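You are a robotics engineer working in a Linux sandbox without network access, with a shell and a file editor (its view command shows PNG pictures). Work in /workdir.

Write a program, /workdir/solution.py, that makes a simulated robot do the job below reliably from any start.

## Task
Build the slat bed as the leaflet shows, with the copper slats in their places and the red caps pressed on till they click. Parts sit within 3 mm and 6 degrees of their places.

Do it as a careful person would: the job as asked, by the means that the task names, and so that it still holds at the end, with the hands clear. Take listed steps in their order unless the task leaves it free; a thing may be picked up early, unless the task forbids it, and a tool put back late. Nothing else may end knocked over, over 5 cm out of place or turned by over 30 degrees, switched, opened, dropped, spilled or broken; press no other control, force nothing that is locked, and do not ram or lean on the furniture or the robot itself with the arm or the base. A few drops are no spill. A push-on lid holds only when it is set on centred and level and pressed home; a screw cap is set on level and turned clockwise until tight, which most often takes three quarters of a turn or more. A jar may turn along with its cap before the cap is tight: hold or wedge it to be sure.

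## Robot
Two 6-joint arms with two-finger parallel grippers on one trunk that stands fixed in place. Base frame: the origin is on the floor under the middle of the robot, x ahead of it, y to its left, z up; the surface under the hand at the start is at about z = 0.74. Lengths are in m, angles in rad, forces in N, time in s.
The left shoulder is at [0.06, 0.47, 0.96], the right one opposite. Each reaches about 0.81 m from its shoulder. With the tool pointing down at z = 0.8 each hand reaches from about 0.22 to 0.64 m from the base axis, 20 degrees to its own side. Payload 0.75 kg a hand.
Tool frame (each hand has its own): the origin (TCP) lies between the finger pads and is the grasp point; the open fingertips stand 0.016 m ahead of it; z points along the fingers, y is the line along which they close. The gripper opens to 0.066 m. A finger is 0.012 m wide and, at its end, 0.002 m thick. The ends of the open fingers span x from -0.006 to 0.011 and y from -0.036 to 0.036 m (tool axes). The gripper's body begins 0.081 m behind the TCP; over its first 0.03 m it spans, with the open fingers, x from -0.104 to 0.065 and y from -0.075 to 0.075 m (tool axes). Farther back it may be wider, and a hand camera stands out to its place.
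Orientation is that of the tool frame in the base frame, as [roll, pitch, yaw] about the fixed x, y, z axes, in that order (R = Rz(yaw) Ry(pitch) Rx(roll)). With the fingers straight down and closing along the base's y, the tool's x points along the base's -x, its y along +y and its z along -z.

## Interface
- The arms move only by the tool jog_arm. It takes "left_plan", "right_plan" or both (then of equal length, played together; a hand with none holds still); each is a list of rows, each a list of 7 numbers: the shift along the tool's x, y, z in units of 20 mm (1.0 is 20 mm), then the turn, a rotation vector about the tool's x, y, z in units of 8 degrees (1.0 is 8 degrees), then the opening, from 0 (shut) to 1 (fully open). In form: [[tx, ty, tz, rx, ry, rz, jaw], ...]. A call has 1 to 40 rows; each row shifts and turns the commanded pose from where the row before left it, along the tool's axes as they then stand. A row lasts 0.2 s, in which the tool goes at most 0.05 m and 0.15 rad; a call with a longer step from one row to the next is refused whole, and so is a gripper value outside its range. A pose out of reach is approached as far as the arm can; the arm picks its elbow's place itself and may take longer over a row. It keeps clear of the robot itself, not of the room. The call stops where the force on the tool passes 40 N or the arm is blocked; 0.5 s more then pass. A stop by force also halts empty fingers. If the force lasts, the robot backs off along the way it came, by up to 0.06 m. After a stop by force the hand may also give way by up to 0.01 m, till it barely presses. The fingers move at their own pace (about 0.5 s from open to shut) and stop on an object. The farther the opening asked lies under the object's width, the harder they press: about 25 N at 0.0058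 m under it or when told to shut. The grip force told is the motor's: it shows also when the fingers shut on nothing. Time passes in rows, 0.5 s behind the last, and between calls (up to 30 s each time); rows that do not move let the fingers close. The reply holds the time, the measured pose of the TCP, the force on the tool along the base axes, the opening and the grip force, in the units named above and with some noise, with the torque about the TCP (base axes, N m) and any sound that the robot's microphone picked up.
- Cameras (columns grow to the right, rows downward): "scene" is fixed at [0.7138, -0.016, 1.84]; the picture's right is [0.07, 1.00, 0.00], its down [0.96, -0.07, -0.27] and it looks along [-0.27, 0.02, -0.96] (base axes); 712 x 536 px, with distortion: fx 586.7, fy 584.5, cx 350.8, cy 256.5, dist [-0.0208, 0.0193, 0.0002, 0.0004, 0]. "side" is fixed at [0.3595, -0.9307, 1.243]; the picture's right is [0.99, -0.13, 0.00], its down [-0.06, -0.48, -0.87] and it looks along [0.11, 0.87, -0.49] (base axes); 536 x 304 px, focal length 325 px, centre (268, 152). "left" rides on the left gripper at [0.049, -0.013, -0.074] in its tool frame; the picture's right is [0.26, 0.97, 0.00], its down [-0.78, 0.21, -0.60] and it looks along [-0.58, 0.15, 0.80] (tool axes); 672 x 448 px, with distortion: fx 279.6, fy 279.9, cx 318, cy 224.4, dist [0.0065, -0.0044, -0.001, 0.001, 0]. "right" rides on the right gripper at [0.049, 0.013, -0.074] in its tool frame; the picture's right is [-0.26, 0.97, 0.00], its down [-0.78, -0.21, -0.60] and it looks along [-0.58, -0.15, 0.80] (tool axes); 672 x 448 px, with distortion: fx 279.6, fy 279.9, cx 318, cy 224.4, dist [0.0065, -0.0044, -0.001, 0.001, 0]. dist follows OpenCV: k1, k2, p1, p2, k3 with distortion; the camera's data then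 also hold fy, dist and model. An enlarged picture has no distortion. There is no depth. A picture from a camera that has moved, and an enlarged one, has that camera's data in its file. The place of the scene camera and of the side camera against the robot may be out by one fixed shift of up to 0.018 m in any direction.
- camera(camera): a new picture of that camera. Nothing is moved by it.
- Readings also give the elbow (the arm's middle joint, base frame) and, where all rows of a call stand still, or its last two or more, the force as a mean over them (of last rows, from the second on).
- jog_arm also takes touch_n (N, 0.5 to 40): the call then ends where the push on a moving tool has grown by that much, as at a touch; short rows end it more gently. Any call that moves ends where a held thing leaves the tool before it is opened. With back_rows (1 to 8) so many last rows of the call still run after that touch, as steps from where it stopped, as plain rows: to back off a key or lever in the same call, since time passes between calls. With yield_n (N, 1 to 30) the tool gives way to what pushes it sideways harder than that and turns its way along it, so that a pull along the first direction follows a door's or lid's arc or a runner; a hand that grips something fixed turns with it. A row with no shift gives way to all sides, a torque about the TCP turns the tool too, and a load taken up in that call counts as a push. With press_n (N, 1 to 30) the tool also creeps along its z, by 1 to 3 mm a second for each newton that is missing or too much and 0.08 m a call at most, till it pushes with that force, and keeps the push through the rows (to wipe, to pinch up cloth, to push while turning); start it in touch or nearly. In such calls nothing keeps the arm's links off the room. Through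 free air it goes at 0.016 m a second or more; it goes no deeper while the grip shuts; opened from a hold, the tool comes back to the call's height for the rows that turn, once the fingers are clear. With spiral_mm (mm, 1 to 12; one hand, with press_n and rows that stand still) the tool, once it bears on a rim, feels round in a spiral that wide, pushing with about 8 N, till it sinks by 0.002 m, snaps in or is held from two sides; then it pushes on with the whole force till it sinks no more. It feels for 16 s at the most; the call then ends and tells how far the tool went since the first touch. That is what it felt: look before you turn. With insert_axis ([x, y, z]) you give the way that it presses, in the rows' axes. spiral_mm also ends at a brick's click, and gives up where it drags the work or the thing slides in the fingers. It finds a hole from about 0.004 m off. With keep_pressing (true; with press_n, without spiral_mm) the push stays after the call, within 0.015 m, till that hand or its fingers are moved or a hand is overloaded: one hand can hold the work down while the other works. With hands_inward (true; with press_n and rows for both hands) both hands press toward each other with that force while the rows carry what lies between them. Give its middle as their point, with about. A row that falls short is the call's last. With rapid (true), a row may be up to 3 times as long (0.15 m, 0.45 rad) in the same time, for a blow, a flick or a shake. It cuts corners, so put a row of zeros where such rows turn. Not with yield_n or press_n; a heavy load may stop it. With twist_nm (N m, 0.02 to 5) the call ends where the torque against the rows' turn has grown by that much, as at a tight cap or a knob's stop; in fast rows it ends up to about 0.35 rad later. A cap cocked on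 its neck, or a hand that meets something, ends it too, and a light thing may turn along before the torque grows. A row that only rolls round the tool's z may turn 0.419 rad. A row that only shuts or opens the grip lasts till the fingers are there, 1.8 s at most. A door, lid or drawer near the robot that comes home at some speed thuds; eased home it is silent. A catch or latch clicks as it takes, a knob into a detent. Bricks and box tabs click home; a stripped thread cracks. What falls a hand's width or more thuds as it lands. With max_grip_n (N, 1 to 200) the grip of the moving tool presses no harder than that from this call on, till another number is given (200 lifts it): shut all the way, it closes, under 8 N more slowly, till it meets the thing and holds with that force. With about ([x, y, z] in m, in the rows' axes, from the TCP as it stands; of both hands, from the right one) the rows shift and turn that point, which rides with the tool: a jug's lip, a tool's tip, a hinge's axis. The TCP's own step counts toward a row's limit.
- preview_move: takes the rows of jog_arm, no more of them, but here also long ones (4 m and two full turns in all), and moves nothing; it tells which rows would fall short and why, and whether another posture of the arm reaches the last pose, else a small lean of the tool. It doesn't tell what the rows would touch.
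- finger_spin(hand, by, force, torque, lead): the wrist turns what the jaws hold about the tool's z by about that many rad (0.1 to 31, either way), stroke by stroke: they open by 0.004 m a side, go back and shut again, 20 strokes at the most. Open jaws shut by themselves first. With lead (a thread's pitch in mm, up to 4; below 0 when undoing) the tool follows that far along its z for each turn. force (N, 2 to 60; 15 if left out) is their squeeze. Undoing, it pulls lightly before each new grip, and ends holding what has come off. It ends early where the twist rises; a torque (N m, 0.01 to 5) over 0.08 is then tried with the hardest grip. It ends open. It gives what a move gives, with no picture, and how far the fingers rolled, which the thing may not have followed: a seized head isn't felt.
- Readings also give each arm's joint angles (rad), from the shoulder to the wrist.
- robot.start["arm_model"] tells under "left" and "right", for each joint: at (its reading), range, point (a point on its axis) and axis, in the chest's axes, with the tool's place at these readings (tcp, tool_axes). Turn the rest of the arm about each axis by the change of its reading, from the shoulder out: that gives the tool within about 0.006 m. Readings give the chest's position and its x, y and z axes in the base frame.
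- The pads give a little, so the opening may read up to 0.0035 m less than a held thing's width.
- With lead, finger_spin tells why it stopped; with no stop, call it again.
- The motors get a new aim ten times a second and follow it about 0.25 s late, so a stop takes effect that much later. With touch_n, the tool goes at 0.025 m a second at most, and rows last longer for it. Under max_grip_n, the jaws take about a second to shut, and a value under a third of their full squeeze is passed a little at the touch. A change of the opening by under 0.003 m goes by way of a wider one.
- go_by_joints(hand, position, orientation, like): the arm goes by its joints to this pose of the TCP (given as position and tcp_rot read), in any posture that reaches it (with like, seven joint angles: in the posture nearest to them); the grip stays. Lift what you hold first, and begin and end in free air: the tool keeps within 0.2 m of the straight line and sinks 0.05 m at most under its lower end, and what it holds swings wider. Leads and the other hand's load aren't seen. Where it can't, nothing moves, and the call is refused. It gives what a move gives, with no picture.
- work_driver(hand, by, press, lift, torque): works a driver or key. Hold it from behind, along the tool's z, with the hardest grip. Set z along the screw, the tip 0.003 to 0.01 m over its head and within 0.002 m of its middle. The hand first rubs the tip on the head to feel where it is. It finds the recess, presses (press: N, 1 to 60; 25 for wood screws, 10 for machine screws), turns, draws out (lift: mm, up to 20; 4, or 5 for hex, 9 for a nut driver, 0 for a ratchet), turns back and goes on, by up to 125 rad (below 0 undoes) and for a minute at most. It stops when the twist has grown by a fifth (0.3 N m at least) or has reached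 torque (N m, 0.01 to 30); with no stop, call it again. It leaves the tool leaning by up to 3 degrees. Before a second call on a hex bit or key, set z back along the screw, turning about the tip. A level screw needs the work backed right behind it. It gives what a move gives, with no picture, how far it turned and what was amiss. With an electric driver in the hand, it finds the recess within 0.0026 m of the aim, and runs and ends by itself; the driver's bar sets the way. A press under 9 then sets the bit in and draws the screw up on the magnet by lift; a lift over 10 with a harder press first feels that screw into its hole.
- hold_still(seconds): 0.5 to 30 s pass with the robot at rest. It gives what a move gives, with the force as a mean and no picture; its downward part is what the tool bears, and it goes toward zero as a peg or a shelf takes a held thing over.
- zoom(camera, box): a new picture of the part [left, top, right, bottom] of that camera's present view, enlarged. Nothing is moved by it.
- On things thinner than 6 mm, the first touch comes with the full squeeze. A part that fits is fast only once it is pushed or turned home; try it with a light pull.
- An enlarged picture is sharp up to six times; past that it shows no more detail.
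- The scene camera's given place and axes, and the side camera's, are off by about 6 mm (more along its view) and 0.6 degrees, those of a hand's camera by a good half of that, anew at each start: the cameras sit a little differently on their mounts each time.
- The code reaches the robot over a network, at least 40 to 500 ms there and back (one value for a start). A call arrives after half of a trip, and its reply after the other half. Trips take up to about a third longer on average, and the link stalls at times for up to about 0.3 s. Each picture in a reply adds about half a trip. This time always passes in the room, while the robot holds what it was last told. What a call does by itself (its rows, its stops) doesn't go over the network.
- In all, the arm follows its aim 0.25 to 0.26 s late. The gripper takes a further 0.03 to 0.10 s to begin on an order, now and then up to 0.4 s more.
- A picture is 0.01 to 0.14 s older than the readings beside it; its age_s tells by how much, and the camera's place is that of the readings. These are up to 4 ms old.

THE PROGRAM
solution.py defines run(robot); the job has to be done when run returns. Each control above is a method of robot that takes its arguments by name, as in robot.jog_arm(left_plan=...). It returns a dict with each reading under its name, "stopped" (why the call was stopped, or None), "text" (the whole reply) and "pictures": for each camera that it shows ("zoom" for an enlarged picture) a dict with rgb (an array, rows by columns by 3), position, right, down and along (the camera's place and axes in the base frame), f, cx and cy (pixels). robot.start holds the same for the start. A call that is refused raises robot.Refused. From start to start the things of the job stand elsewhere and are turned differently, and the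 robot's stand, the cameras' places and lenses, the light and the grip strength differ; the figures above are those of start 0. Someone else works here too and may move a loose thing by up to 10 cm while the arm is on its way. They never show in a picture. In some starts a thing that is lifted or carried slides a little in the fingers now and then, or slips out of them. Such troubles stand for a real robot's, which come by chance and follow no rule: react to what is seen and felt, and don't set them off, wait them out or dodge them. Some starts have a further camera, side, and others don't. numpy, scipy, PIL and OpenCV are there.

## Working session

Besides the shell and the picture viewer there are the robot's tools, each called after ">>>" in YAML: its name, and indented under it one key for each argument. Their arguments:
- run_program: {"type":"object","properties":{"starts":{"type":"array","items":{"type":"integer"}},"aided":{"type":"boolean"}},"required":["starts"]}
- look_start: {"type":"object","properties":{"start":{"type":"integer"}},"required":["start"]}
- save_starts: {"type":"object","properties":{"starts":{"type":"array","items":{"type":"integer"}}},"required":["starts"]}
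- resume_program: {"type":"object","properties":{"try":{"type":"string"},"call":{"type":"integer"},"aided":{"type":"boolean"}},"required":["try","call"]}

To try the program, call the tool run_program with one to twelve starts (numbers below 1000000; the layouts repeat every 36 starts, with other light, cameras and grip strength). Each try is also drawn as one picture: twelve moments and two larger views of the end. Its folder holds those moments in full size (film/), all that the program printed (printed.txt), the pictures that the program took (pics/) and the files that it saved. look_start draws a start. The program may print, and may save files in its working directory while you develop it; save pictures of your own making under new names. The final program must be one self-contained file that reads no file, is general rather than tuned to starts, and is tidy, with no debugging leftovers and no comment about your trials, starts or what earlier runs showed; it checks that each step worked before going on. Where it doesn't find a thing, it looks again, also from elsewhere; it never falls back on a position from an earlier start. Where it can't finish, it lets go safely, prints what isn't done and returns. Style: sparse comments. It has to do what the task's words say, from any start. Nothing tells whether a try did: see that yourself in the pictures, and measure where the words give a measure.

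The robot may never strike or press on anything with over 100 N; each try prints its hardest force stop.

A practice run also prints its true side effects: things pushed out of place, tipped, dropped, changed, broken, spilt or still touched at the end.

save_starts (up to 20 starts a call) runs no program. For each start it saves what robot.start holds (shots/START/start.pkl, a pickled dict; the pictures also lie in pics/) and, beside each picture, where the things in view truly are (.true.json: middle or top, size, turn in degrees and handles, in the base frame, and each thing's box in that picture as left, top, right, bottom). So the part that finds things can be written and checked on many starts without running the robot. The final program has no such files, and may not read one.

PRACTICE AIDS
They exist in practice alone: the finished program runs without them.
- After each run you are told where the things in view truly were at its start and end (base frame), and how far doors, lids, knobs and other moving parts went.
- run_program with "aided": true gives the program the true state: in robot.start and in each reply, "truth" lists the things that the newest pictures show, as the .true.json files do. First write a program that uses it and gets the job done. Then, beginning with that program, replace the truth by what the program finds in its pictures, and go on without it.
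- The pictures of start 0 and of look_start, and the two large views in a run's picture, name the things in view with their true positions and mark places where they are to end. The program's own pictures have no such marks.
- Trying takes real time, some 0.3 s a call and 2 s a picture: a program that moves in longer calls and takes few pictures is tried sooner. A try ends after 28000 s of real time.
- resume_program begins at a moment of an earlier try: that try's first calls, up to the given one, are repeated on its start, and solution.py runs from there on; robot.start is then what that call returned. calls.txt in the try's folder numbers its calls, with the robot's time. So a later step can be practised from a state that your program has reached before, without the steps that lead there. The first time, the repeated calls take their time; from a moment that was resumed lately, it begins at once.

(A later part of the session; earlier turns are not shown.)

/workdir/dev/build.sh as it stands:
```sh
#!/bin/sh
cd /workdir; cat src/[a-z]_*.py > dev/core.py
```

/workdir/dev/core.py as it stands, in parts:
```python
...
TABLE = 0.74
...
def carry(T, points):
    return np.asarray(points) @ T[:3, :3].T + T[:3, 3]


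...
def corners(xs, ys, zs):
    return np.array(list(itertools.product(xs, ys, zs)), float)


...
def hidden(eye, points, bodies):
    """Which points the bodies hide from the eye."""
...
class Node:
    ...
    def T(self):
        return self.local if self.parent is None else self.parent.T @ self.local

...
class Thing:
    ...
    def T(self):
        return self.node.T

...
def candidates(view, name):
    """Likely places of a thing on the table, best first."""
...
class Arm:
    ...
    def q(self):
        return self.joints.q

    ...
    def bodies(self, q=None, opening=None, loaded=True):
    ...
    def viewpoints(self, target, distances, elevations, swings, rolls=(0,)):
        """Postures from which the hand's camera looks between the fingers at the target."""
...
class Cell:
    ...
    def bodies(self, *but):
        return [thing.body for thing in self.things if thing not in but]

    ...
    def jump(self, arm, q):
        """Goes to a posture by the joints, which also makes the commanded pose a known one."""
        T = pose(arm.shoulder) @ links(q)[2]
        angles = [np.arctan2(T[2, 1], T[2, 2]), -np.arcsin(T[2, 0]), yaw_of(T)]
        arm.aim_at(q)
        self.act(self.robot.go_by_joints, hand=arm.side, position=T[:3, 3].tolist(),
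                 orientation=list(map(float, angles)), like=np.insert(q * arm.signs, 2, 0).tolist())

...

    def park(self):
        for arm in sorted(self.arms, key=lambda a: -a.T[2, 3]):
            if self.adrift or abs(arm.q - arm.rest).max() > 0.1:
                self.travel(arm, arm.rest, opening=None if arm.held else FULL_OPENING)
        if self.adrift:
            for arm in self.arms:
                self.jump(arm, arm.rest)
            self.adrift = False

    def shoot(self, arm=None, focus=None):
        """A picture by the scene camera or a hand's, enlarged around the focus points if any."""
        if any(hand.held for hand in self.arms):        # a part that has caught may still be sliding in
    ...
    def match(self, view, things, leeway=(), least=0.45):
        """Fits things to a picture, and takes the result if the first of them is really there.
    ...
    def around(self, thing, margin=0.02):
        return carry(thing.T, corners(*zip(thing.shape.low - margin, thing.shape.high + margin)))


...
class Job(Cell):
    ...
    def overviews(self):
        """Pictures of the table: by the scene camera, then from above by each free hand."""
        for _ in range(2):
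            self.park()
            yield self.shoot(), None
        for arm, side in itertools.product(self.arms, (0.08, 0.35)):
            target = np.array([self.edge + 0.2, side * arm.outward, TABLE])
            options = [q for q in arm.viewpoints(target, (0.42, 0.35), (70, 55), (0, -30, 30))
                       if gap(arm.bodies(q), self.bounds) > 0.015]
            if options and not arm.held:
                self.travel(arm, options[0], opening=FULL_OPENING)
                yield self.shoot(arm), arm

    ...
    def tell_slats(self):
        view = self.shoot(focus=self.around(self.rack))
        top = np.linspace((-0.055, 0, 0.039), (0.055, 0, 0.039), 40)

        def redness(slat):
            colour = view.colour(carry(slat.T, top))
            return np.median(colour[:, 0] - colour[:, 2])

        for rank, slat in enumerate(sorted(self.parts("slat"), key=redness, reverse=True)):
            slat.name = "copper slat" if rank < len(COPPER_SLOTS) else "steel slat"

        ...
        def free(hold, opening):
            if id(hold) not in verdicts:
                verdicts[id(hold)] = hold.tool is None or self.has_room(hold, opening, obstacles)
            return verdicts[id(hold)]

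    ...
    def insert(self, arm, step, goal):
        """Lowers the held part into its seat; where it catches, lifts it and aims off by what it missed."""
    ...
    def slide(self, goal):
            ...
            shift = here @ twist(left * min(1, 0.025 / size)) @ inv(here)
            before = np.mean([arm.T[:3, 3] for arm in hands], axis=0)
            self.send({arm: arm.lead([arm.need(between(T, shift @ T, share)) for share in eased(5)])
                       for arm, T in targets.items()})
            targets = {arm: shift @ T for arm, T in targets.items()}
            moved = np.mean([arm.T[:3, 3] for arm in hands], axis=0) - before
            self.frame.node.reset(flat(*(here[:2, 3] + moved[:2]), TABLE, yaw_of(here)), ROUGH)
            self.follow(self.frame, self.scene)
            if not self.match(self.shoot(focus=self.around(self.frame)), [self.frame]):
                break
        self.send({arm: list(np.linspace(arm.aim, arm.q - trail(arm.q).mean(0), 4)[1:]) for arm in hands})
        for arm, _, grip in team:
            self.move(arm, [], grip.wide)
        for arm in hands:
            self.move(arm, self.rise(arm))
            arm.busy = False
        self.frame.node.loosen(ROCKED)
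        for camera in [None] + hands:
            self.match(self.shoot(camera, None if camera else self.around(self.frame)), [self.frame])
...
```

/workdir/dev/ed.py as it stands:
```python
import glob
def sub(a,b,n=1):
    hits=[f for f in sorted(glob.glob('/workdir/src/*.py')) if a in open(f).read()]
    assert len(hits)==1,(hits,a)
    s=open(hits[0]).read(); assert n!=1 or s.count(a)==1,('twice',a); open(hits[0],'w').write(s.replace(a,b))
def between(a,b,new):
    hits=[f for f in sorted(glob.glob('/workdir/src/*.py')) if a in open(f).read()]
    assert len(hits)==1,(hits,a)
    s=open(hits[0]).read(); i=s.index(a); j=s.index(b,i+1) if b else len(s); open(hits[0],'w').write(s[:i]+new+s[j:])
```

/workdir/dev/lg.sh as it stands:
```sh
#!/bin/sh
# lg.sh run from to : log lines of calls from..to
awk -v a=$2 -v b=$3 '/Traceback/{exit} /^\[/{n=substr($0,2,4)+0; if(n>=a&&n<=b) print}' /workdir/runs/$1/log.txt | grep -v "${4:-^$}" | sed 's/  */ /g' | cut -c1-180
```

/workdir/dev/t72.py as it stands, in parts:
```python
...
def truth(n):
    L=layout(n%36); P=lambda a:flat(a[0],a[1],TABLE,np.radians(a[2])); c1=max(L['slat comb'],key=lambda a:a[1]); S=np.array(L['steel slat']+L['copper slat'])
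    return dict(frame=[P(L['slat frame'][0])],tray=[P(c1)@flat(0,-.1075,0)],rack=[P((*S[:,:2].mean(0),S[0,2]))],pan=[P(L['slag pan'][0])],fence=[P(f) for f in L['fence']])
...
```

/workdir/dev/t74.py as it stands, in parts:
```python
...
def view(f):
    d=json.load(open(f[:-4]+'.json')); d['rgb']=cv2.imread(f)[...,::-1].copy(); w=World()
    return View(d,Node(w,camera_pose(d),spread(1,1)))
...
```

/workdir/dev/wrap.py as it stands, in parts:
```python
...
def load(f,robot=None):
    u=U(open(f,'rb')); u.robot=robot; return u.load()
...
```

View /tmp/m.png

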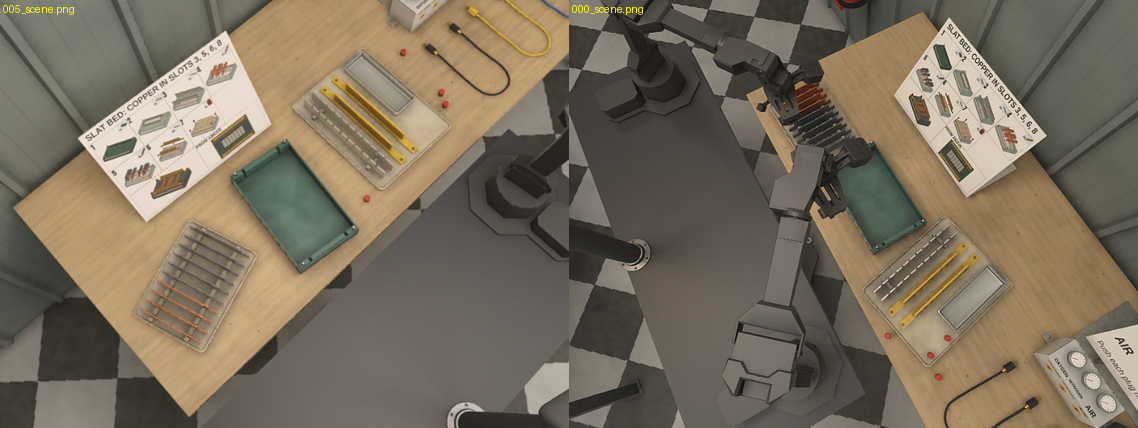

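```bash
cd /workdir; python - <<'EOF'
import sys; sys.path.insert(0,'dev')
from t74 import *
print({k:np.round(v[0][:2,3],3).tolist() for k,v in truth(239).items()})
v=view('runs/039_start239/pics/005_scene.png')
for n in ('frame','tray','rack','pan'): print(n,np.round(candidates(v,n)[0][:2,3],3))
EOF
cat > /tmp/e6.py <<'EOF'
from ed import *
sub('''    def park(self):
''','''    def choose_rest(self, arm):
        """An arm waits turned outward, as far round as it takes to leave the scene camera's view free."""
        table = corners(np.arange(0.3, 0.7, 0.05), np.arange(-0.65, 0.55, 0.05), [TABLE])
        options = [np.r_[waist * arm.outward, arm.rest[1:]] for waist in (1.45, 1.9, 2.35)]
        arm.rest = min(options, key=lambda q: hidden(self.scene.T[:3, 3], table, arm.bodies(q)).mean() + abs(q[0]) / 15)

    def park(self):
''')
sub('''            self.jump(arm, arm.rest)
        self.adrift = False
        self.edge =''','''            self.jump(arm, arm.rest)
            self.choose_rest(arm)
        self.adrift = False
        self.park()
        self.edge =''')
sub('''        top = np.linspace((-0.055, 0, 0.039), (0.055, 0, 0.039), 40)
''','''        top = np.linspace((-0.055, 0, 0.034), (0.055, 0, 0.034), 40)
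''')
sub('''            if not self.match(self.shoot(focus=self.around(self.frame)), [self.frame]):
                break
''','''            if not any(self.match(self.shoot(arm, self.around(self.frame)), [self.frame]) for arm in [None] + hands):
                break
''')
sub('''        for arm, side in itertools.product(self.arms, (0.08, 0.35)):
            target = np.array([self.edge + 0.2, side * arm.outward, TABLE])
''','''        for side, arm in itertools.product((0.4, 0.15, 0.6, -0.05), self.arms[::-1]):
            target = np.array([self.edge + 0.28, side * arm.outward, TABLE])
''')
EOF
PYTHONPATH=$PYTHONPATH:dev python /tmp/e6.py && sh dev/build.sh; cat > dev/t75.py <<'EOF'
import sys,pickle,glob; sys.path.insert(0,'/workdir/dev')
from core import *; from t72 import R
for n in sorted(int(d.split('/')[-1]) for d in glob.glob('/workdir/shots/*') if d.split('/')[-1].isdigit()):
    r=R(); r.start=pickle.load(open(f'/workdir/shots/{n}/start.pkl','rb')); j=Job(r)
    table = corners(np.arange(0.3, 0.7, 0.05), np.arange(-0.65, 0.55, 0.05), [TABLE])
    for a in j.arms:
        H=[hidden(j.scene.T[:3,3],table,a.bodies(np.r_[w*a.outward,a.rest[1:]])).mean().round(2) for w in (1.45,1.9,2.35)]
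        j.choose_rest(a)
        if max(H)>.02 or abs(a.rest[0])>1.5: print(n,a.side,np.array(H),a.rest[0])
for e in (.19,.275,.375):
    for side,a in itertools.product((0.4, 0.15, 0.6, -0.05),j.arms[1:]):
        O=list(a.viewpoints(np.array([e+.28,side*a.outward,TABLE]),(0.42, 0.35), (70, 55), (0, -30, 30)))
        print(e,side,len(O),O and (a.bodies(O[0])[0][1][:3,3].round(2), round(max(carry(T,s.vertices)[:,0].max() for s,T in a.bodies(O[0])),2)))
EOF
python dev/t75.py
```

```text
{'frame': [0.421, -0.092], 'tray': [0.463, -0.422], 'rack': [0.442, 0.219], 'pan': [0.514, -0.504], 'fence': [0.463, -0.387]}
frame [ 0.392 -0.125]
tray [ 0.434 -0.457]
rack [0.412 0.189]
pan [ 0.487 -0.541]
244 right [0.94 0.05 0.14] -1.9
280 right [0.13 0.02 0.06] -1.9
0.19 0.4 12 (array([ 0.36, -0.42,  1.05]), np.float64(0.51))
0.19 0.15 12 (array([ 0.38, -0.22,  1.05]), np.float64(0.52))
0.19 0.6 12 (array([ 0.36, -0.56,  1.05]), np.float64(0.51))
0.19 -0.05 6 (array([ 0.35, -0.1 ,  1.01]), np.float64(0.46))
0.275 0.4 12 (array([ 0.44, -0.42,  1.05]), np.float64(0.59))
0.275 0.15 9 (array([ 0.44, -0.16,  1.05]), np.float64(0.59))
0.275 0.6 12 (array([ 0.44, -0.57,  1.05]), np.float64(0.59))
0.275 -0.05 1 (array([ 0.42, -0.09,  1.01]), np.float64(0.53))
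0.375 0.4 7 (array([ 0.46, -0.42,  1.01]), np.float64(0.59))
0.375 0.15 5 (array([ 0.49, -0.24,  1.01]), np.float64(0.61))
0.375 0.6 6 (array([ 0.47, -0.56,  1.01]), np.float64(0.59))
0.375 -0.05 0 []
```

>>> run_program:
  starts: [244,280,1002,224,1004,424,245,246]

```text
start 244: the program ran to its end; ended at 1962 s after 740 calls; force stops 0; side effects: none; picture: runs/043_start244/film.png
truly, at the start (base frame, m): slat frame middle [0.462, -0.153, 0.773], turned -89.0 degrees; slag pan middle [0.553, -0.544, 0.755], turned 12.0 degrees; slat comb middle [0.463, -0.369, 0.768], turned 12.0 degrees; slat comb middle [0.469, -0.399, 0.768], turned 12.0 degrees; steel slat middle [0.422, 0.179, 0.769], turned 2.0 degrees; steel slat middle [0.423, 0.153, 0.769], turned 2.0 degrees; copper slat middle [0.418, 0.283, 0.769], turned 2.0 degrees; steel slat middle [0.424, 0.127, 0.769], turned 2.0 degrees; copper slat middle [0.419, 0.257, 0.769], turned 2.0 degrees; copper slat middle [0.42, 0.231, 0.769], turned 2.0 degrees; steel slat middle [0.425, 0.101, 0.769], turned 2.0 degrees; copper slat middle [0.421, 0.205, 0.769], turned 2.0 degrees; steel slat middle [0.426, 0.076, 0.769], turned 2.0 degrees; steel slat middle [0.427, 0.05, 0.769], turned 2.0 degrees; fence middle [0.478, -0.441, 0.763], turned 12.0 degrees; fence middle [0.488, -0.485, 0.763], turned 12.0 degrees
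truly, at the end (base frame, m): slat frame middle [0.462, -0.153, 0.773], turned -89.0 degrees; slag pan middle [0.461, -0.153, 0.757], turned 91.0 degrees; slat comb middle [0.408, -0.153, 0.768], turned 91.0 degrees; slat comb middle [0.516, -0.153, 0.768], turned 91.0 degrees; steel slat middle [0.46, -0.036, 0.79], turned 0.0 degrees; steel slat middle [0.46, -0.062, 0.79], turned 0.0 degrees; copper slat middle [0.46, -0.088, 0.79], turned 1.0 degrees; steel slat middle [0.462, -0.114, 0.79], turned -179.0 degrees; copper slat middle [0.461, -0.14, 0.79], turned 0.0 degrees; copper slat middle [0.462, -0.166, 0.79], turned 0.0 degrees; steel slat middle [0.462, -0.192, 0.79], turned -180.0 degrees; copper slat middle [0.463, -0.218, 0.79], turned -180.0 degrees; steel slat middle [0.464, -0.244, 0.79], turned 0.0 degrees; steel slat middle [0.464, -0.27, 0.79], turned -179.0 degrees; fence middle [0.386, -0.154, 0.808], turned 91.0 degrees; fence middle [0.538, -0.152, 0.808], turned 91.0 degrees
[124] T: stopped in row 10 (right hand): the held thing left the tool; the commanded pose is now th
[328] T: the steel slat does not sit right
[423] T: the steel slat does not sit right
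[545] T: stopped in row 9 (right hand): the held thing left the tool; the commanded pose is now the
[561] T: stopped in row 9 (right hand): the held thing left the tool; the commanded pose is now the
calls 740 sim 1962s real 1463s todo 0

start 280: the program ran to its end; ended at 1480 s after 640 calls; force stops 0; side effects: none; picture: runs/043_start280/film.png
truly, at the start (base frame, m): slat frame middle [0.462, -0.153, 0.773], turned -89.0 degrees; slag pan middle [0.554, -0.544, 0.755], turned 12.0 degrees; slat comb middle [0.463, -0.369, 0.768], turned 12.0 degrees; slat comb middle [0.47, -0.398, 0.768], turned 12.0 degrees; steel slat middle [0.422, 0.18, 0.769], turned 2.0 degrees; steel slat middle [0.423, 0.154, 0.769], turned 2.0 degrees; copper slat middle [0.418, 0.284, 0.769], turned 2.0 degrees; steel slat middle [0.424, 0.128, 0.769], turned 2.0 degrees; copper slat middle [0.419, 0.258, 0.769], turned 2.0 degrees; copper slat middle [0.42, 0.232, 0.769], turned 2.0 degrees; steel slat middle [0.425, 0.102, 0.769], turned 2.0 degrees; copper slat middle [0.421, 0.206, 0.769], turned 2.0 degrees; steel slat middle [0.426, 0.076, 0.769], turned 2.0 degrees; steel slat middle [0.427, 0.05, 0.769], turned 2.0 degrees; fence middle [0.478, -0.441, 0.763], turned 12.0 degrees; fence middle [0.488, -0.485, 0.763], turned 12.0 degrees
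truly, at the end (base frame, m): slat frame middle [0.462, -0.153, 0.773], turned -89.0 degrees; slag pan middle [0.461, -0.153, 0.757], turned 91.0 degrees; slat comb middle [0.408, -0.153, 0.768], turned 91.0 degrees; slat comb middle [0.516, -0.151, 0.768], turned 91.0 degrees; steel slat middle [0.461, -0.035, 0.79], turned 1.0 degrees; steel slat middle [0.46, -0.061, 0.79], turned 1.0 degrees; copper slat middle [0.461, -0.087, 0.79], turned 1.0 degrees; steel slat middle [0.461, -0.113, 0.79], turned -179.0 degrees; copper slat middle [0.461, -0.139, 0.79], turned 1.0 degrees; copper slat middle [0.462, -0.165, 0.79], turned 1.0 degrees; steel slat middle [0.463, -0.191, 0.79], turned -179.0 degrees; copper slat middle [0.462, -0.217, 0.79], turned -179.0 degrees; steel slat middle [0.464, -0.243, 0.79], turned 1.0 degrees; steel slat middle [0.463, -0.269, 0.79], turned -179.0 degrees; fence middle [0.386, -0.153, 0.808], turned 91.0 degrees; fence middle [0.538, -0.151, 0.808], turned 91.0 degrees
calls 640 sim 1480s real 1085s todo 0

start 1002: the program ran to its end; ended at 1531 s after 665 calls; force stops 0; side effects: none; picture: runs/043_start1002/film.png
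truly, at the start (base frame, m): slat frame middle [0.501, -0.105, 0.773], turned -89.0 degrees; slag pan middle [0.537, -0.507, 0.755], turned 0.0 degrees; slat comb middle [0.485, -0.317, 0.768], turned 0.0 degrees; slat comb middle [0.485, -0.347, 0.768], turned 0.0 degrees; steel slat middle [0.556, 0.239, 0.769], turned 8.0 degrees; steel slat middle [0.559, 0.213, 0.769], turned 8.0 degrees; copper slat middle [0.541, 0.342, 0.769], turned 8.0 degrees; steel slat middle [0.563, 0.187, 0.769], turned 8.0 degrees; copper slat middle [0.545, 0.316, 0.769], turned 8.0 degrees; copper slat middle [0.548, 0.29, 0.769], turned 8.0 degrees; steel slat middle [0.567, 0.162, 0.769], turned 8.0 degrees; copper slat middle [0.552, 0.265, 0.769], turned 8.0 degrees; steel slat middle [0.57, 0.136, 0.769], turned 8.0 degrees; steel slat middle [0.574, 0.11, 0.769], turned 8.0 degrees; fence middle [0.485, -0.39, 0.763], turned 0.0 degrees; fence middle [0.485, -0.435, 0.763], turned 0.0 degrees
truly, at the end (base frame, m): slat frame middle [0.42, -0.095, 0.773], turned -89.0 degrees; slag pan middle [0.42, -0.095, 0.757], turned 91.0 degrees; slat comb middle [0.474, -0.094, 0.768], turned 91.0 degrees; slat comb middle [0.367, -0.096, 0.768], turned 91.0 degrees; steel slat middle [0.423, -0.212, 0.79], turned 1.0 degrees; steel slat middle [0.423, -0.185, 0.79], turned 1.0 degrees; copper slat middle [0.421, -0.16, 0.79], turned -179.0 degrees; steel slat middle [0.422, -0.133, 0.79], turned -179.0 degrees; copper slat middle [0.421, -0.108, 0.79], turned -179.0 degrees; copper slat middle [0.42, -0.082, 0.79], turned -179.0 degrees; steel slat middle [0.419, -0.056, 0.79], turned 1.0 degrees; copper slat middle [0.42, -0.03, 0.79], turned 1.0 degrees; steel slat middle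 [0.419, -0.004, 0.79], turned 1.0 degrees; steel slat middle [0.419, 0.022, 0.79], turned 1.0 degrees; fence middle [0.497, -0.094, 0.808], turned 91.0 degrees; fence middle [0.345, -0.096, 0.808], turned 91.0 degrees
[315] T: the steel slat does not sit right
calls 665 sim 1531s real 1091s todo 0

start 224: the program ran to its end; ended at 1781 s after 735 calls; force stops 0; side effects: none; picture: runs/043_start224/film.png
truly, at the start (base frame, m): slat frame middle [0.573, 0.019, 0.773], turned -10.0 degrees; slag pan middle [0.606, -0.394, 0.755], turned -1.0 degrees; slat comb middle [0.558, -0.203, 0.768], turned -1.0 degrees; slat comb middle [0.557, -0.233, 0.768], turned -1.0 degrees; steel slat middle [0.557, 0.323, 0.769], turned -8.0 degrees; steel slat middle [0.554, 0.298, 0.769], turned -8.0 degrees; copper slat middle [0.572, 0.426, 0.769], turned -8.0 degrees; steel slat middle [0.55, 0.272, 0.769], turned -8.0 degrees; copper slat middle [0.568, 0.401, 0.769], turned -8.0 degrees; copper slat middle [0.564, 0.375, 0.769], turned -8.0 degrees; steel slat middle [0.546, 0.246, 0.769], turned -8.0 degrees; copper slat middle [0.561, 0.349, 0.769], turned -8.0 degrees; steel slat middle [0.543, 0.22, 0.769], turned -8.0 degrees; steel slat middle [0.539, 0.195, 0.769], turned -8.0 degrees; fence middle [0.556, -0.276, 0.763], turned -1.0 degrees; fence middle [0.555, -0.321, 0.763], turned -1.0 degrees
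truly, at the end (base frame, m): slat frame middle [0.413, 0.018, 0.771], turned 0.0 degrees; slag pan middle [0.413, 0.018, 0.755], turned 0.0 degrees; slat comb middle [0.412, 0.072, 0.767], turned -1.0 degrees; slat comb middle [0.412, -0.036, 0.767], turned 0.0 degrees; steel slat middle [0.529, 0.017, 0.79], turned -90.0 degrees; steel slat middle [0.503, 0.018, 0.79], turned -91.0 degrees; copper slat middle [0.476, 0.018, 0.789], turned -90.0 degrees; steel slat middle [0.451, 0.018, 0.789], turned -90.0 degrees; copper slat middle [0.424, 0.018, 0.788], turned -90.0 degrees; copper slat middle [0.399, 0.018, 0.788], turned -90.0 degrees; steel slat middle [0.373, 0.019, 0.788], turned -90.0 degrees; copper slat middle [0.347, 0.018, 0.787], turned -90.0 degrees; steel slat middle [0.321, 0.019, 0.787], turned -90.0 degrees; steel slat middle [0.295, 0.019, 0.787], turned -90.0 degrees; fence middle [0.412, 0.094, 0.806], turned 180.0 degrees; fence middle [0.411, -0.058, 0.806], turned 0.0 degrees
[115] T: the pan does not sit right
[146] T: the pan does not sit right
[406] T: the steel slat does not sit right
[443] T: the steel slat does not sit right
calls 735 sim 1781s real 1320s todo 0

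start 1004: the program ran to its end; ended at 1627 s after 760 calls; force stops 0; side effects: none; picture: runs/043_start1004/film.png
truly, at the start (base frame, m): slat frame middle [0.52, -0.147, 0.773], turned -91.0 degrees; slag pan middle [0.537, -0.557, 0.755], turned 0.0 degrees; slat comb middle [0.485, -0.367, 0.768], turned 0.0 degrees; slat comb middle [0.485, -0.397, 0.768], turned 0.0 degrees; steel slat middle [0.469, 0.186, 0.769], turned 2.0 degrees; steel slat middle [0.47, 0.16, 0.769], turned 2.0 degrees; copper slat middle [0.465, 0.29, 0.769], turned 2.0 degrees; steel slat middle [0.471, 0.134, 0.769], turned 2.0 degrees; copper slat middle [0.466, 0.264, 0.769], turned 2.0 degrees; copper slat middle [0.467, 0.238, 0.769], turned 2.0 degrees; steel slat middle [0.472, 0.108, 0.769], turned 2.0 degrees; copper slat middle [0.468, 0.212, 0.769], turned 2.0 degrees; steel slat middle [0.473, 0.082, 0.769], turned 2.0 degrees; steel slat middle [0.474, 0.056, 0.769], turned 2.0 degrees; fence middle [0.485, -0.44, 0.763], turned 0.0 degrees; fence middle [0.485, -0.485, 0.763], turned 0.0 degrees
truly, at the end (base frame, m): slat frame middle [0.371, -0.137, 0.773], turned -91.0 degrees; slag pan middle [0.371, -0.136, 0.757], turned 88.0 degrees; slat comb middle [0.317, -0.135, 0.768], turned 89.0 degrees; slat comb middle [0.425, -0.137, 0.768], turned 89.0 degrees; steel slat middle [0.373, -0.019, 0.79], turned -1.0 degrees; steel slat middle [0.372, -0.045, 0.79], turned -1.0 degrees; copper slat middle [0.371, -0.071, 0.79], turned 179.0 degrees; steel slat middle [0.371, -0.097, 0.79], turned -1.0 degrees; copper slat middle [0.371, -0.123, 0.79], turned -1.0 degrees; copper slat middle [0.371, -0.149, 0.79], turned -1.0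 degrees; steel slat middle [0.369, -0.175, 0.79], turned -1.0 degrees; copper slat middle [0.369, -0.201, 0.79], turned 178.0 degrees; steel slat middle [0.369, -0.227, 0.79], turned -2.0 degrees; steel slat middle [0.368, -0.253, 0.79], turned -1.0 degrees; fence middle [0.295, -0.135, 0.808], turned 89.0 degrees; fence middle [0.446, -0.139, 0.808], turned 89.0 degrees
[122] T: the pan does not sit right
calls 760 sim 1627s real 1199s todo 0

start 424: the program ran to its end; ended at 1692 s after 711 calls; force stops 0; side effects: none; picture: runs/043_start424/film.png
truly, at the start (base frame, m): slat frame middle [0.462, -0.153, 0.773], turned -89.0 degrees; slag pan middle [0.553, -0.544, 0.755], turned 12.0 degrees; slat comb middle [0.463, -0.369, 0.768], turned 12.0 degrees; slat comb middle [0.469, -0.399, 0.768], turned 12.0 degrees; steel slat middle [0.422, 0.179, 0.769], turned 2.0 degrees; steel slat middle [0.423, 0.153, 0.769], turned 2.0 degrees; copper slat middle [0.418, 0.283, 0.769], turned 2.0 degrees; steel slat middle [0.424, 0.127, 0.769], turned 2.0 degrees; copper slat middle [0.419, 0.257, 0.769], turned 2.0 degrees; copper slat middle [0.42, 0.231, 0.769], turned 2.0 degrees; steel slat middle [0.425, 0.101, 0.769], turned 2.0 degrees; copper slat middle [0.421, 0.205, 0.769], turned 2.0 degrees; steel slat middle [0.426, 0.076, 0.769], turned 2.0 degrees; steel slat middle [0.427, 0.05, 0.769], turned 2.0 degrees; fence middle [0.478, -0.441, 0.763], turned 12.0 degrees; fence middle [0.488, -0.485, 0.763], turned 12.0 degrees
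truly, at the end (base frame, m): slat frame middle [0.462, -0.153, 0.773], turned -89.0 degrees; slag pan middle [0.461, -0.151, 0.757], turned 91.0 degrees; slat comb middle [0.516, -0.151, 0.768], turned 91.0 degrees; slat comb middle [0.408, -0.154, 0.768], turned 91.0 degrees; steel slat middle [0.463, -0.269, 0.79], turned -179.0 degrees; steel slat middle [0.462, -0.244, 0.79], turned -179.0 degrees; copper slat middle [0.463, -0.217, 0.79], turned 1.0 degrees; steel slat middle [0.463, -0.191, 0.79], turned -179.0 degrees; copper slat middle [0.461, -0.166, 0.79], turned 1.0 degrees; copper slat middle [0.462, -0.139, 0.79], turned 1.0 degrees; steel slat middle [0.461, -0.113, 0.79], turned -179.0 degrees; copper slat middle [0.46, -0.087, 0.79], turned 1.0 degrees; steel slat middle [0.46, -0.061, 0.79], turned 1.0 degrees; steel slat middle [0.459, -0.035, 0.79], turned 1.0 degrees; fence middle [0.537, -0.152, 0.808], turned 91.0 degrees; fence middle [0.386, -0.154, 0.808], turned 91.0 degrees
calls 711 sim 1692s real 1227s todo 0

start 245: the program ran to its end; ended at 1542 s after 674 calls; force stops 0; side effects: none; picture: runs/043_start245/film.png
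truly, at the start (base frame, m): slat frame middle [0.551, -0.018, 0.773], turned -1.0 degrees; slag pan middle [0.536, -0.527, 0.75], turned 178.0 degrees; slat comb middle [0.557, -0.2, 0.768], turned -3.0 degrees; slat comb middle [0.556, -0.23, 0.768], turned -3.0 degrees; steel slat middle [0.543, 0.337, 0.769], turned 7.0 degrees; steel slat middle [0.546, 0.311, 0.769], turned 7.0 degrees; copper slat middle [0.529, 0.44, 0.769], turned 7.0 degrees; steel slat middle [0.549, 0.285, 0.769], turned 7.0 degrees; copper slat middle [0.533, 0.414, 0.769], turned 7.0 degrees; copper slat middle [0.536, 0.388, 0.769], turned 7.0 degrees; steel slat middle [0.552, 0.259, 0.769], turned 7.0 degrees; copper slat middle [0.539, 0.362, 0.769], turned 7.0 degrees; steel slat middle [0.556, 0.233, 0.769], turned 7.0 degrees; steel slat middle [0.559, 0.208, 0.769], turned 7.0 degrees; fence middle [0.553, -0.272, 0.763], turned -3.0 degrees; fence middle [0.55, -0.317, 0.763], turned -3.0 degrees
truly, at the end (base frame, m): slat frame middle [0.41, 0.023, 0.771], turned -2.0 degrees; slag pan middle [0.41, 0.023, 0.755], turned 178.0 degrees; slat comb middle [0.411, 0.077, 0.767], turned 178.0 degrees; slat comb middle [0.408, -0.031, 0.767], turned -2.0 degrees; steel slat middle [0.526, 0.02, 0.79], turned 88.0 degrees; steel slat middle [0.5, 0.02, 0.79], turned 88.0 degrees; copper slat middle [0.474, 0.022, 0.789], turned 88.0 degrees; steel slat middle [0.448, 0.022, 0.789], turned -92.0 degrees; copper slat middle [0.422, 0.024, 0.788], turned -92.0 degrees; copper slat middle [0.396, 0.024, 0.788], turned -92.0 degrees; steel slat middle [0.37, 0.024, 0.788], turned -92.0 degrees; copper slat middle [0.344, 0.026, 0.787], turned -92.0 degrees; steel slat middle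 [0.318, 0.027, 0.787], turned -92.0 degrees; steel slat middle [0.292, 0.027, 0.787], turned -92.0 degrees; fence middle [0.412, 0.1, 0.806], turned 178.0 degrees; fence middle [0.407, -0.053, 0.806], turned -2.0 degrees
[383] T: the steel slat does not sit right
calls 674 sim 1542s real 1143s todo 0

start 246: the program ran to its end; ended at 1442 s after 638 calls; force stops 0; side effects: none; picture: runs/043_start246/film.png
truly, at the start (base frame, m): slat frame middle [0.501, -0.105, 0.773], turned -89.0 degrees; slag pan middle [0.537, -0.507, 0.755], turned 0.0 degrees; slat comb middle [0.485, -0.317, 0.768], turned 0.0 degrees; slat comb middle [0.485, -0.347, 0.768], turned 0.0 degrees; steel slat middle [0.556, 0.239, 0.769], turned 8.0 degrees; steel slat middle [0.559, 0.213, 0.769], turned 8.0 degrees; copper slat middle [0.541, 0.342, 0.769], turned 8.0 degrees; steel slat middle [0.563, 0.187, 0.769], turned 8.0 degrees; copper slat middle [0.545, 0.316, 0.769], turned 8.0 degrees; copper slat middle [0.548, 0.29, 0.769], turned 8.0 degrees; steel slat middle [0.567, 0.162, 0.769], turned 8.0 degrees; copper slat middle [0.552, 0.265, 0.769], turned 8.0 degrees; steel slat middle [0.57, 0.136, 0.769], turned 8.0 degrees; steel slat middle [0.574, 0.11, 0.769], turned 8.0 degrees; fence middle [0.485, -0.39, 0.763], turned 0.0 degrees; fence middle [0.485, -0.435, 0.763], turned 0.0 degrees
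truly, at the end (base frame, m): slat frame middle [0.371, -0.085, 0.773], turned -89.0 degrees; slag pan middle [0.372, -0.084, 0.757], turned 91.0 degrees; slat comb middle [0.426, -0.084, 0.768], turned 91.0 degrees; slat comb middle [0.317, -0.086, 0.768], turned 91.0 degrees; steel slat middle [0.374, -0.202, 0.79], turned 1.0 degrees; steel slat middle [0.374, -0.176, 0.79], turned 1.0 degrees; copper slat middle [0.373, -0.15, 0.79], turned 1.0 degrees; steel slat middle [0.371, -0.124, 0.79], turned 1.0 degrees; copper slat middle [0.37, -0.098, 0.79], turned 1.0 degrees; copper slat middle [0.37, -0.072, 0.79], turned 1.0 degrees; steel slat middle [0.369, -0.046, 0.79], turned 1.0 degrees; copper slat middle [0.37, -0.02, 0.79], turned 1.0 degrees; steel slat middle [0.369, 0.006, 0.79], turned 1.0 degrees; steel slat middle [0.369, 0.032, 0.79], turned 1.0 degrees; fence middle [0.447, -0.083, 0.808], turned 91.0 degrees; fence middle [0.295, -0.086, 0.808], turned 91.0 degrees
[220] T: stopped in row 9 (left hand): the held thing left the tool; the commanded pose is now the 
[237] T: stopped in row 9 (left hand): the held thing left the tool; the commanded pose is now the 
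calls 638 sim 1442s real 1043s todo 0
```

```bash
cd /workdir; sh dev/lg.sh 043_start246 214 250 'route\|watch\|hol\|fit 0' | cut -c1-150 | head -52; echo; sh dev/lg.sh 043_start224 96 165 'route\|watch\|hol\|fit 0\|\. jog\|inspect right\|poise\|grasp' | cut -c1-150
```

```text
[ 214] -> inspect (13.3 -1.0 30.0 | 90.2 t0.1) doubt 0.28
[ 214] fit copper slat
[ 214] take left copper slat (0.0 0.0 0.0 | 180.0 t0.1) 
[ 214] poise left copper slat (-33.2 -0.1 34.5 | -0.1 t20.0)
[ 215] . jog l n40 F[ 8.9 -3.7 -1.8] o66.1 
[ 216] . jog l n4 F[ 7.2 -3. -2.8] o66.1 err [ 1.1 -1.8 1.3]
[ 217] grasp left copper slat (0.0 0.0 0.0 | 180.0 t0.1) 
[ 218] . jog l n14 F[-5.9 2.1 3.6] o15.1 err [-0.6 -0.5 0.8]
[ 218] miss [-0.6 -0.8 1. ] [1. 1.]
[ 219] . jog l n4 F[-7.9 2. 2.1] o2.3 
[ 220] . jog l n40 F[ 1.4 -0.9 3.2] o0.0 stopped in row 9 (left hand): the held thing left the tool; the commanded pose is now the measured one 
[ 220] TROUBLE stopped in row 9 (left hand): the held thing left the tool; the commanded pose is now the measured one 
[ 220] recover
[ 221] . jog l n4 F[-1. 1.4 2.9] o5.9 err [161. 259.4 -20.4]
[ 222] . jog r n40 F[ 0. 0.1 -4.4] o65.8 err [-0.2 0.3 -3.7]
[ 223] . jog l n40 F[4.4 7.8 0.5] o65.9 
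[ 224] . jog l n14 F[ 0.9 3.9 -0.8] o65.9 err [-1.5 -0.5 -3.9]
[ 225] . go_ l n0 F[-1.2 -3.1 -1.4] o65.9 
[ 226] . go_ r n0 F[0.1 0.2 1.7] o65.8 
[ 228] hunt copper slat
[ 230] . jog l n35 F[-9.9 1. -1.9] o65.9 err [ 0.9 1.3 -1.2]
[ 232] -> hunt (True, '(545.6 343.5 748.3 | ypr 8.3 0.0 -0.2)', True)
[ 232] fit copper slat
[ 232] take left copper slat (0.0 0.0 0.0 | 180.0 t0.2) 
[ 232] poise left copper slat (-33.2 -0.1 34.5 | -0.1 t20.0)
[ 233] . jog l n37 F[ 8.1 -2.4 -2.2] o65.9 err [0.7 0.6 1.7]
[ 234] grasp left copper slat (0.0 0.0 0.0 | 180.0 t0.2) 
[ 235] . jog l n14 F[-5.8 1.8 3.5] o15.8 err [-1.2 -0.4 0.5]
[ 235] miss [-1.3 -0.6 0.7] [1.4 0.7]
[ 236] . jog l n4 F[-6.3 2.5 0.6] o2.3 
[ 237] . jog l n40 F[ 1.5 -1.1 2.3] o0.0 stopped in row 9 (left hand): the held thing left the tool; the commanded pose is now the measured one 
[ 237] TROUBLE stopped in row 9 (left hand): the held thing left the tool; the commanded pose is now the measured one 
[ 237] recover
[ 238] . jog l n4 F[-0.5 0.1 2.6] o6.1 err [158.8 260.8 -16.5]
[ 239] . jog r n6 F[-0.9 -1.2 -3.5] o65.8 err [-0.3 0.2 3.2]
[ 240] . jog l n40 F[4.2 7. 0.4] o66.2 
[ 241] . jog l n14 F[ 0.8 4.5 -0.6] o66.2 err [ 0.4 -0.1 -3.8]
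[ 242] . go_ l n0 F[ 0.2 -1.1 -0.6] o66.2 
[ 243] . go_ r n0 F[ 1.1 -0.5 3. ] o65.8 
[ 245] hunt copper slat
[ 247] . jog l n35 F[-7.2 1.2 -0.9] o66.2 err [ 1. 1.2 -0.7]
[ 249] -> hunt (True, '(541.1 343.1 748.0 | ypr 8.1 0.1 -0.3)', True)
[ 249] fit copper slat
[ 249] take left copper slat (0.0 0.0 0.0 | 180.0 t0.3) 
[ 249] poise left copper slat (-46.2 -0.2 34.5 | -0.1 t20.0)
[ 250] . jog l n32 F[ 8.3 -3.5 -2.4] o66.2 err [1. 0.3 1.9]

[ 100] -> inspect (1.5 4.0 9.5 | 0.1 t0.8) doubt 0.25
[ 105] -> inspect (-1.7 -2.0 21.6 | 0.3 t0.2) doubt 0.24
[ 110] -> inspect (-0.8 -1.6 7.3 | -0.0 t0.1) doubt 0.23
[ 110] miss [0. 0. 1.9] [0. 1.9]
[ 110] release right 
[ 115] -> inspect (-0.7 -1.7 7.0 | 0.1 t0.1) doubt 0.31
[ 115] TROUBLE the pan does not sit right 
[ 115] recover
[ 119] hunt pan
[ 126] -> hunt (True, '(409.1 18.0 745.0 | ypr -0.2 -0.8 -0.1)', True)
[ 126] fit pan
[ 126] take left pan (0.0 0.0 0.0 | 0.0 t0.1) 
[ 129] miss [-0.1 0.1 0.6] [0.2 0.6]
[ 130] insert left pan (-0.0 0.0 6.9 | 0.0 t0.0)
[ 132] inspect left pan
[ 136] -> inspect (-0.7 2.3 18.9 | -0.0 t0.9) doubt 0.37
[ 137] inspect left pan
[ 141] -> inspect (0.4 0.4 7.1 | -0.0 t0.1) doubt 0.33
[ 141] miss [0. 0. 1.7] [0. 1.7]
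[ 141] release left 
[ 144] inspect left pan
[ 146] -> inspect (2.3 2.7 5.5 | 0.5 t0.4) doubt 0.35
[ 146] TROUBLE the pan does not sit right 
[ 146] recover
[ 150] hunt pan
[ 157] -> hunt (True, '(410.1 20.0 744.8 | ypr -0.2 -0.9 -0.1)', True)
[ 157] fit pan
[ 157] fit comb
[ 157] take right comb (0.0 0.0 0.0 | -0.0 t0.0) 
[ 160] miss [-0.8 0.8 0.1] [1.1 0.1]
[ 161] insert right comb (0.0 54.0 9.1 | -0.0 t0.0)
```

```bash
cd /workdir; sh dev/lg.sh 037_start230 60 84 'route\|hol' | cut -c1-190
```

```text
[ 60] . jog l n4 F[-4.5 1.1 2.5] o25.4 
[ 60] move_cap cap 
[ 60] take right cap (0.0 0.0 0.0 | 30.0 t0.0) 
[ 60] poise right cap (2.6 1.5 19.5 | -150.0 t0.0)
[ 61] . jog r n13 F[ 0.9 -0.4 -4.5] o26.0 err [0.3 0.5 0.3]
[ 62] . jog r n23 F[-7.9 -7.7 -0.4] o66.0 err [ 1.9 -1.2 -1. ]
[ 63] fit 0063_097 right f280 cap:0.80/37 z2=0 d [-0.2 -0.6 0. ] (456.8 -140.2 740.0 | 1.2 t0.0) 0.1s
[ 63] grasp right cap (0.0 0.0 0.0 | 30.0 t0.0) 
[ 64] . jog r n15 F[-0.7 0. 3.1] o35.8 err [0.8 0. 1. ]
[ 64] miss [0.8 0. 1. ] [0.8 1. ]
[ 65] . jog r n4 F[-1.3 -1.9 5.3] o15.2 
[ 65] set_down right (503.5 -487.4 745.0 | 30.0 t0.0)
[ 66] . jog r n35 F[-1.6 0.2 9.2] o15.2 err [ 1.6 -1.2 1.6]
[ 66] miss [ 1.6 -1.3 -0.4] [2.1 0.4]
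[ 66] release right
[ 67] . jog r n4 F[0.5 0.9 2.1] o25.9 
[ 67] slide (471.6 -96.1 740.0 | 86.6 t0.0)
[ 67] poise right frame (-6.2 88.2 36.5 | -0.0 t20.0)
[ 68] . jog r n13 F[ 2.9 0.3 -4. ] o25.9 err [1.5 0.5 0.3]
[ 69] . jog r n32 F[2.3 0.6 1.8] o65.9 err [ 1.6 -1.4 -0.2]
[ 70] fit 0070_098 right f280 frame:0.81/268 z2=1 d [-1.3 -0. 0. ] (650.0 -106.3 739.9 | 86.7 t0.1) 0.1s
[ 70] grasp right frame (0.0 0.0 0.0 | 180.0 t0.0) 
[ 71] . jog r n15 F[-9.9 -6.8 2.6] o22.0 err [ 0.8 -0.6 0.2]
[ 71] miss [ 0.8 -0.7 0.3] [1. 0.3]
[ 72] . jog r n4 F[-1.1 -2.1 5.8] o4.0 
[ 72] miss [0. 0. 0.] [0. 0.]
[ 73] . jog r n7 F[-12.5 -8.2 -0.1] o4.1 stopped in row 5 (right hand): the force on the tool passed its limit at 40 N (the readings are from after the stop); the commanded pose is
[ 73] TROUBLE stopped in row 5 (right hand): the force on the tool passed its limit at 40 N (the readings are from after the stop); the commanded pose is now the measured one 
[ 73] recover
[ 74] . jog l n4 F[-1.4 -0.3 0.6] o33.0 stops so far: 1, the hardest at 40 N
[ 75] . jog r n4 F[-10.1 -6.1 0.7] o11.2 stops so far: 1, the hardest at 40 N err [20.2 -4.5 2.4]
[ 76] . jog r n13 F[ 0.8 1.5 -4.9] o11.2 stops so far: 1, the hardest at 40 N err [ 4.6 2.8 12.1]
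[ 77] . jog r n40 F[ 1.2 -6.3 0.4] o66.0 stops so far: 1, the hardest at 40 N
[ 78] . jog r n1 F[ 1.2 -5.7 -0.3] o66.0 stops so far: 1, the hardest at 40 N err [-4.4 3.8 -9.4]
[ 79] . jog l n14 F[ 0.3 -0.5 -4.8] o33.0 stops so far: 1, the hardest at 40 N err [ 1.4 -0.5 6.5]
[ 80] . jog l n40 F[ 0.5 3.2 -0.8] o65.6 stops so far: 1, the hardest at 40 N
[ 81] . jog l n2 F[-0.4 1.7 -2.5] o65.6 stops so far: 1, the hardest at 40 N err [ 0.3 0.5 -2.5]
[ 82] . go_ l n0 F[-0.4 1.1 0.8] o65.6 stops so far: 1, the hardest at 40 N
[ 83] . go_ r n0 F[-1.5 6.5 -3.6] o66.0 stops so far: 1, the hardest at 40 N
[ 84] fit 0084_099 scene f1850 frame:0.60/742 z2=33 d [-3.1 -1. -0.1] (646.9 -107.3 739.8 | 87.3 t0.1) 0.1s
[ 84] fit 0084_100 scene f1850 frame:0.80/742 z2=2 d [-5.3 -3.1 -0. ] (644.8 -109.5 739.9 | 87.6 t0.1) 0.1s
[ 84] hunt cap
```

```bash
cd /workdir; ls; ls dev | head -80; wc -l src/*.py; ls runs | tail -20
```

```text
dev
pics
runs
shots
solution.py
src
start0
v
__pycache__
an1.py
band.py
build.sh
calls.py
cams.py
caps.pkl
core.py
crop.py
ctl.py
dbg.sh
dq.sh
dry.py
ed.py
edges.pkl
geo.py
hid.py
hv.py
inject_len.py
kin.py
lay.py
lg.sh
lib0.py
mont.py
plot.py
raw.py
rect.py
resume.txt
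shapefit.py
shares.py
solution_wrapper.py
src_023
src_026
src_028
src_030
src_033
src_037
st.py
t.py
t10.py
t11.py
t12.py
t13.py
t14.py
t2.py
t20.py
t21.py
t22.py
t23.py
t24.py
t25.py
t26.py
t27.py
t28.py
t29.py
t3.py
t30.py
t31.py
t4.py
t40.py
t41.py
t42.py
t43.py
t44.py
t5.py
t50.py
t51.py
t52.py
t53.py
t54.py
t55.py
t56.py
t57.py
t58.py
t59.py
t6.py
t60.py
t61.py
t62.py
t7.py
   440 src/a_geometry.py
   438 src/b_vision.py
   302 src/c_arm.py
   205 src/d_cell.py
   895 src/e_job.py
  2280 total
038_start233
038_start234
038_start235
038_start236
038_start237
038_start238
039_start239
039_start240
039_start241
039_start242
039_start243
039_start244
043_start1002
043_start1004
043_start224
043_start244
043_start245
043_start246
043_start280
043_start424
```

```bash
cd /workdir; cp -r src dev/src_043; sh dev/build.sh; grep -c INJECT dev/core.py; awk 'length>120' dev/core.py | wc -l; python -m pyflakes dev/core.py 2>&1 | head; cat dev/build.sh; grep -n "#" dev/core.py | head -80; grep -n "print(" dev/core.py; grep -n "open(\|truth\|pickle" dev/core.py
```

```text
0
0
python3.13: No module named pyflakes
#!/bin/sh
cd /workdir; cat src/[a-z]_*.py > dev/core.py
22:CRUISE = TABLE + 0.108          # nothing that travels hangs lower than this
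32:FAULTS = (Trouble, ValueError)  # the latter: a fit or a search that came to nothing
35:# ---------------------------------------------------------------- poses
115:# ---------------------------------------------------------------- shapes (in mm)
150:        self.usual = 0.66       # share of the edges that a right fit mostly finds
197:CAP_REST = 56.5                 # where a cap comes to rest on its pin before it is pressed
356:# Where a part may be gripped: places along and across it, height of the fingertips, width between them and
357:# how much wider they open. roll turns all that about the part's length, heading the hand alone about the upright;
358:# push: how far the fingers feel for the ground.
360:# turns: symmetry; slack: opening added to let it go; weight in N
362:MAKESHIFT = 4                   # cost of the spots that serve to pick up a fallen part
443:# ---------------------------------------------------------------- estimation
531:# ---------------------------------------------------------------- pictures
746:# ---------------------------------------------------------------- rough search
804:        if region.any():        # tints count from that of the table's wood
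881:# ---------------------------------------------------------------- arms
886:FLEX = spread(0.6, 0.15)        # what the model of an arm leaves unexplained in any one posture
887:JITTER = spread(0.15, 0.06)     # and what it leaves unexplained in any one picture
888:GIVE = np.array([4, 4.2, 3.8, 8, 8, 8]) * MM      # rad that the joints yield per N m
891:PLATE, COLUMN = (0.131, 0.13, -0.123), 0.115      # the trunk from a shoulder: its plate's corner, an arm's foot
892:SLIGHT = np.array([0.6, 1.5, 1.5, 1.5, 1.5, 1.5]) * MM      # joint moves that are not worth making
1122:# ---------------------------------------------------------------- grips
1126:# at: pose of the part, turned as the grip sees it
1183:# ---------------------------------------------------------------- the robot
1196:        self.part = None        # the part being worked on
1318:        if any(hand.held for hand in self.arms):        # a part that has caught may still be sliding in
1388:# ---------------------------------------------------------------- the job
1390:# seat: pose in the frame; entry: height over the seat at which the part begins to go in;
1391:# depth: how far it is lowered from there to see whether it does
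1393:# turn: the turn of the part, among those that leave it alike, in which the hand takes it
1421:EASY = 2.5                      # cost of a route that is neither steep nor far stretched
1430:        self.tried = Counter()      # the grips used so far in the present step
1432:    # ------------------------------------------------------------ finding things
1594:        # A wrong first fit misleads all later ones, so each picture gets its turn to be the first.
1616:    # ------------------------------------------------------------ planning
1699:    # ------------------------------------------------------------ taking and putting
1842:            if tries and step.kind is CAP:      # rubbed round on its pin, a cap finds the way on
2018:    # ------------------------------------------------------------ the frame
2138:    # ------------------------------------------------------------ the whole
2278:        print(f"Stopped: {trouble}. Not in place: {', '.join(step.name for step in job.todo) or 'nothing'}.")
2280:        print("The slat bed is built.")
```

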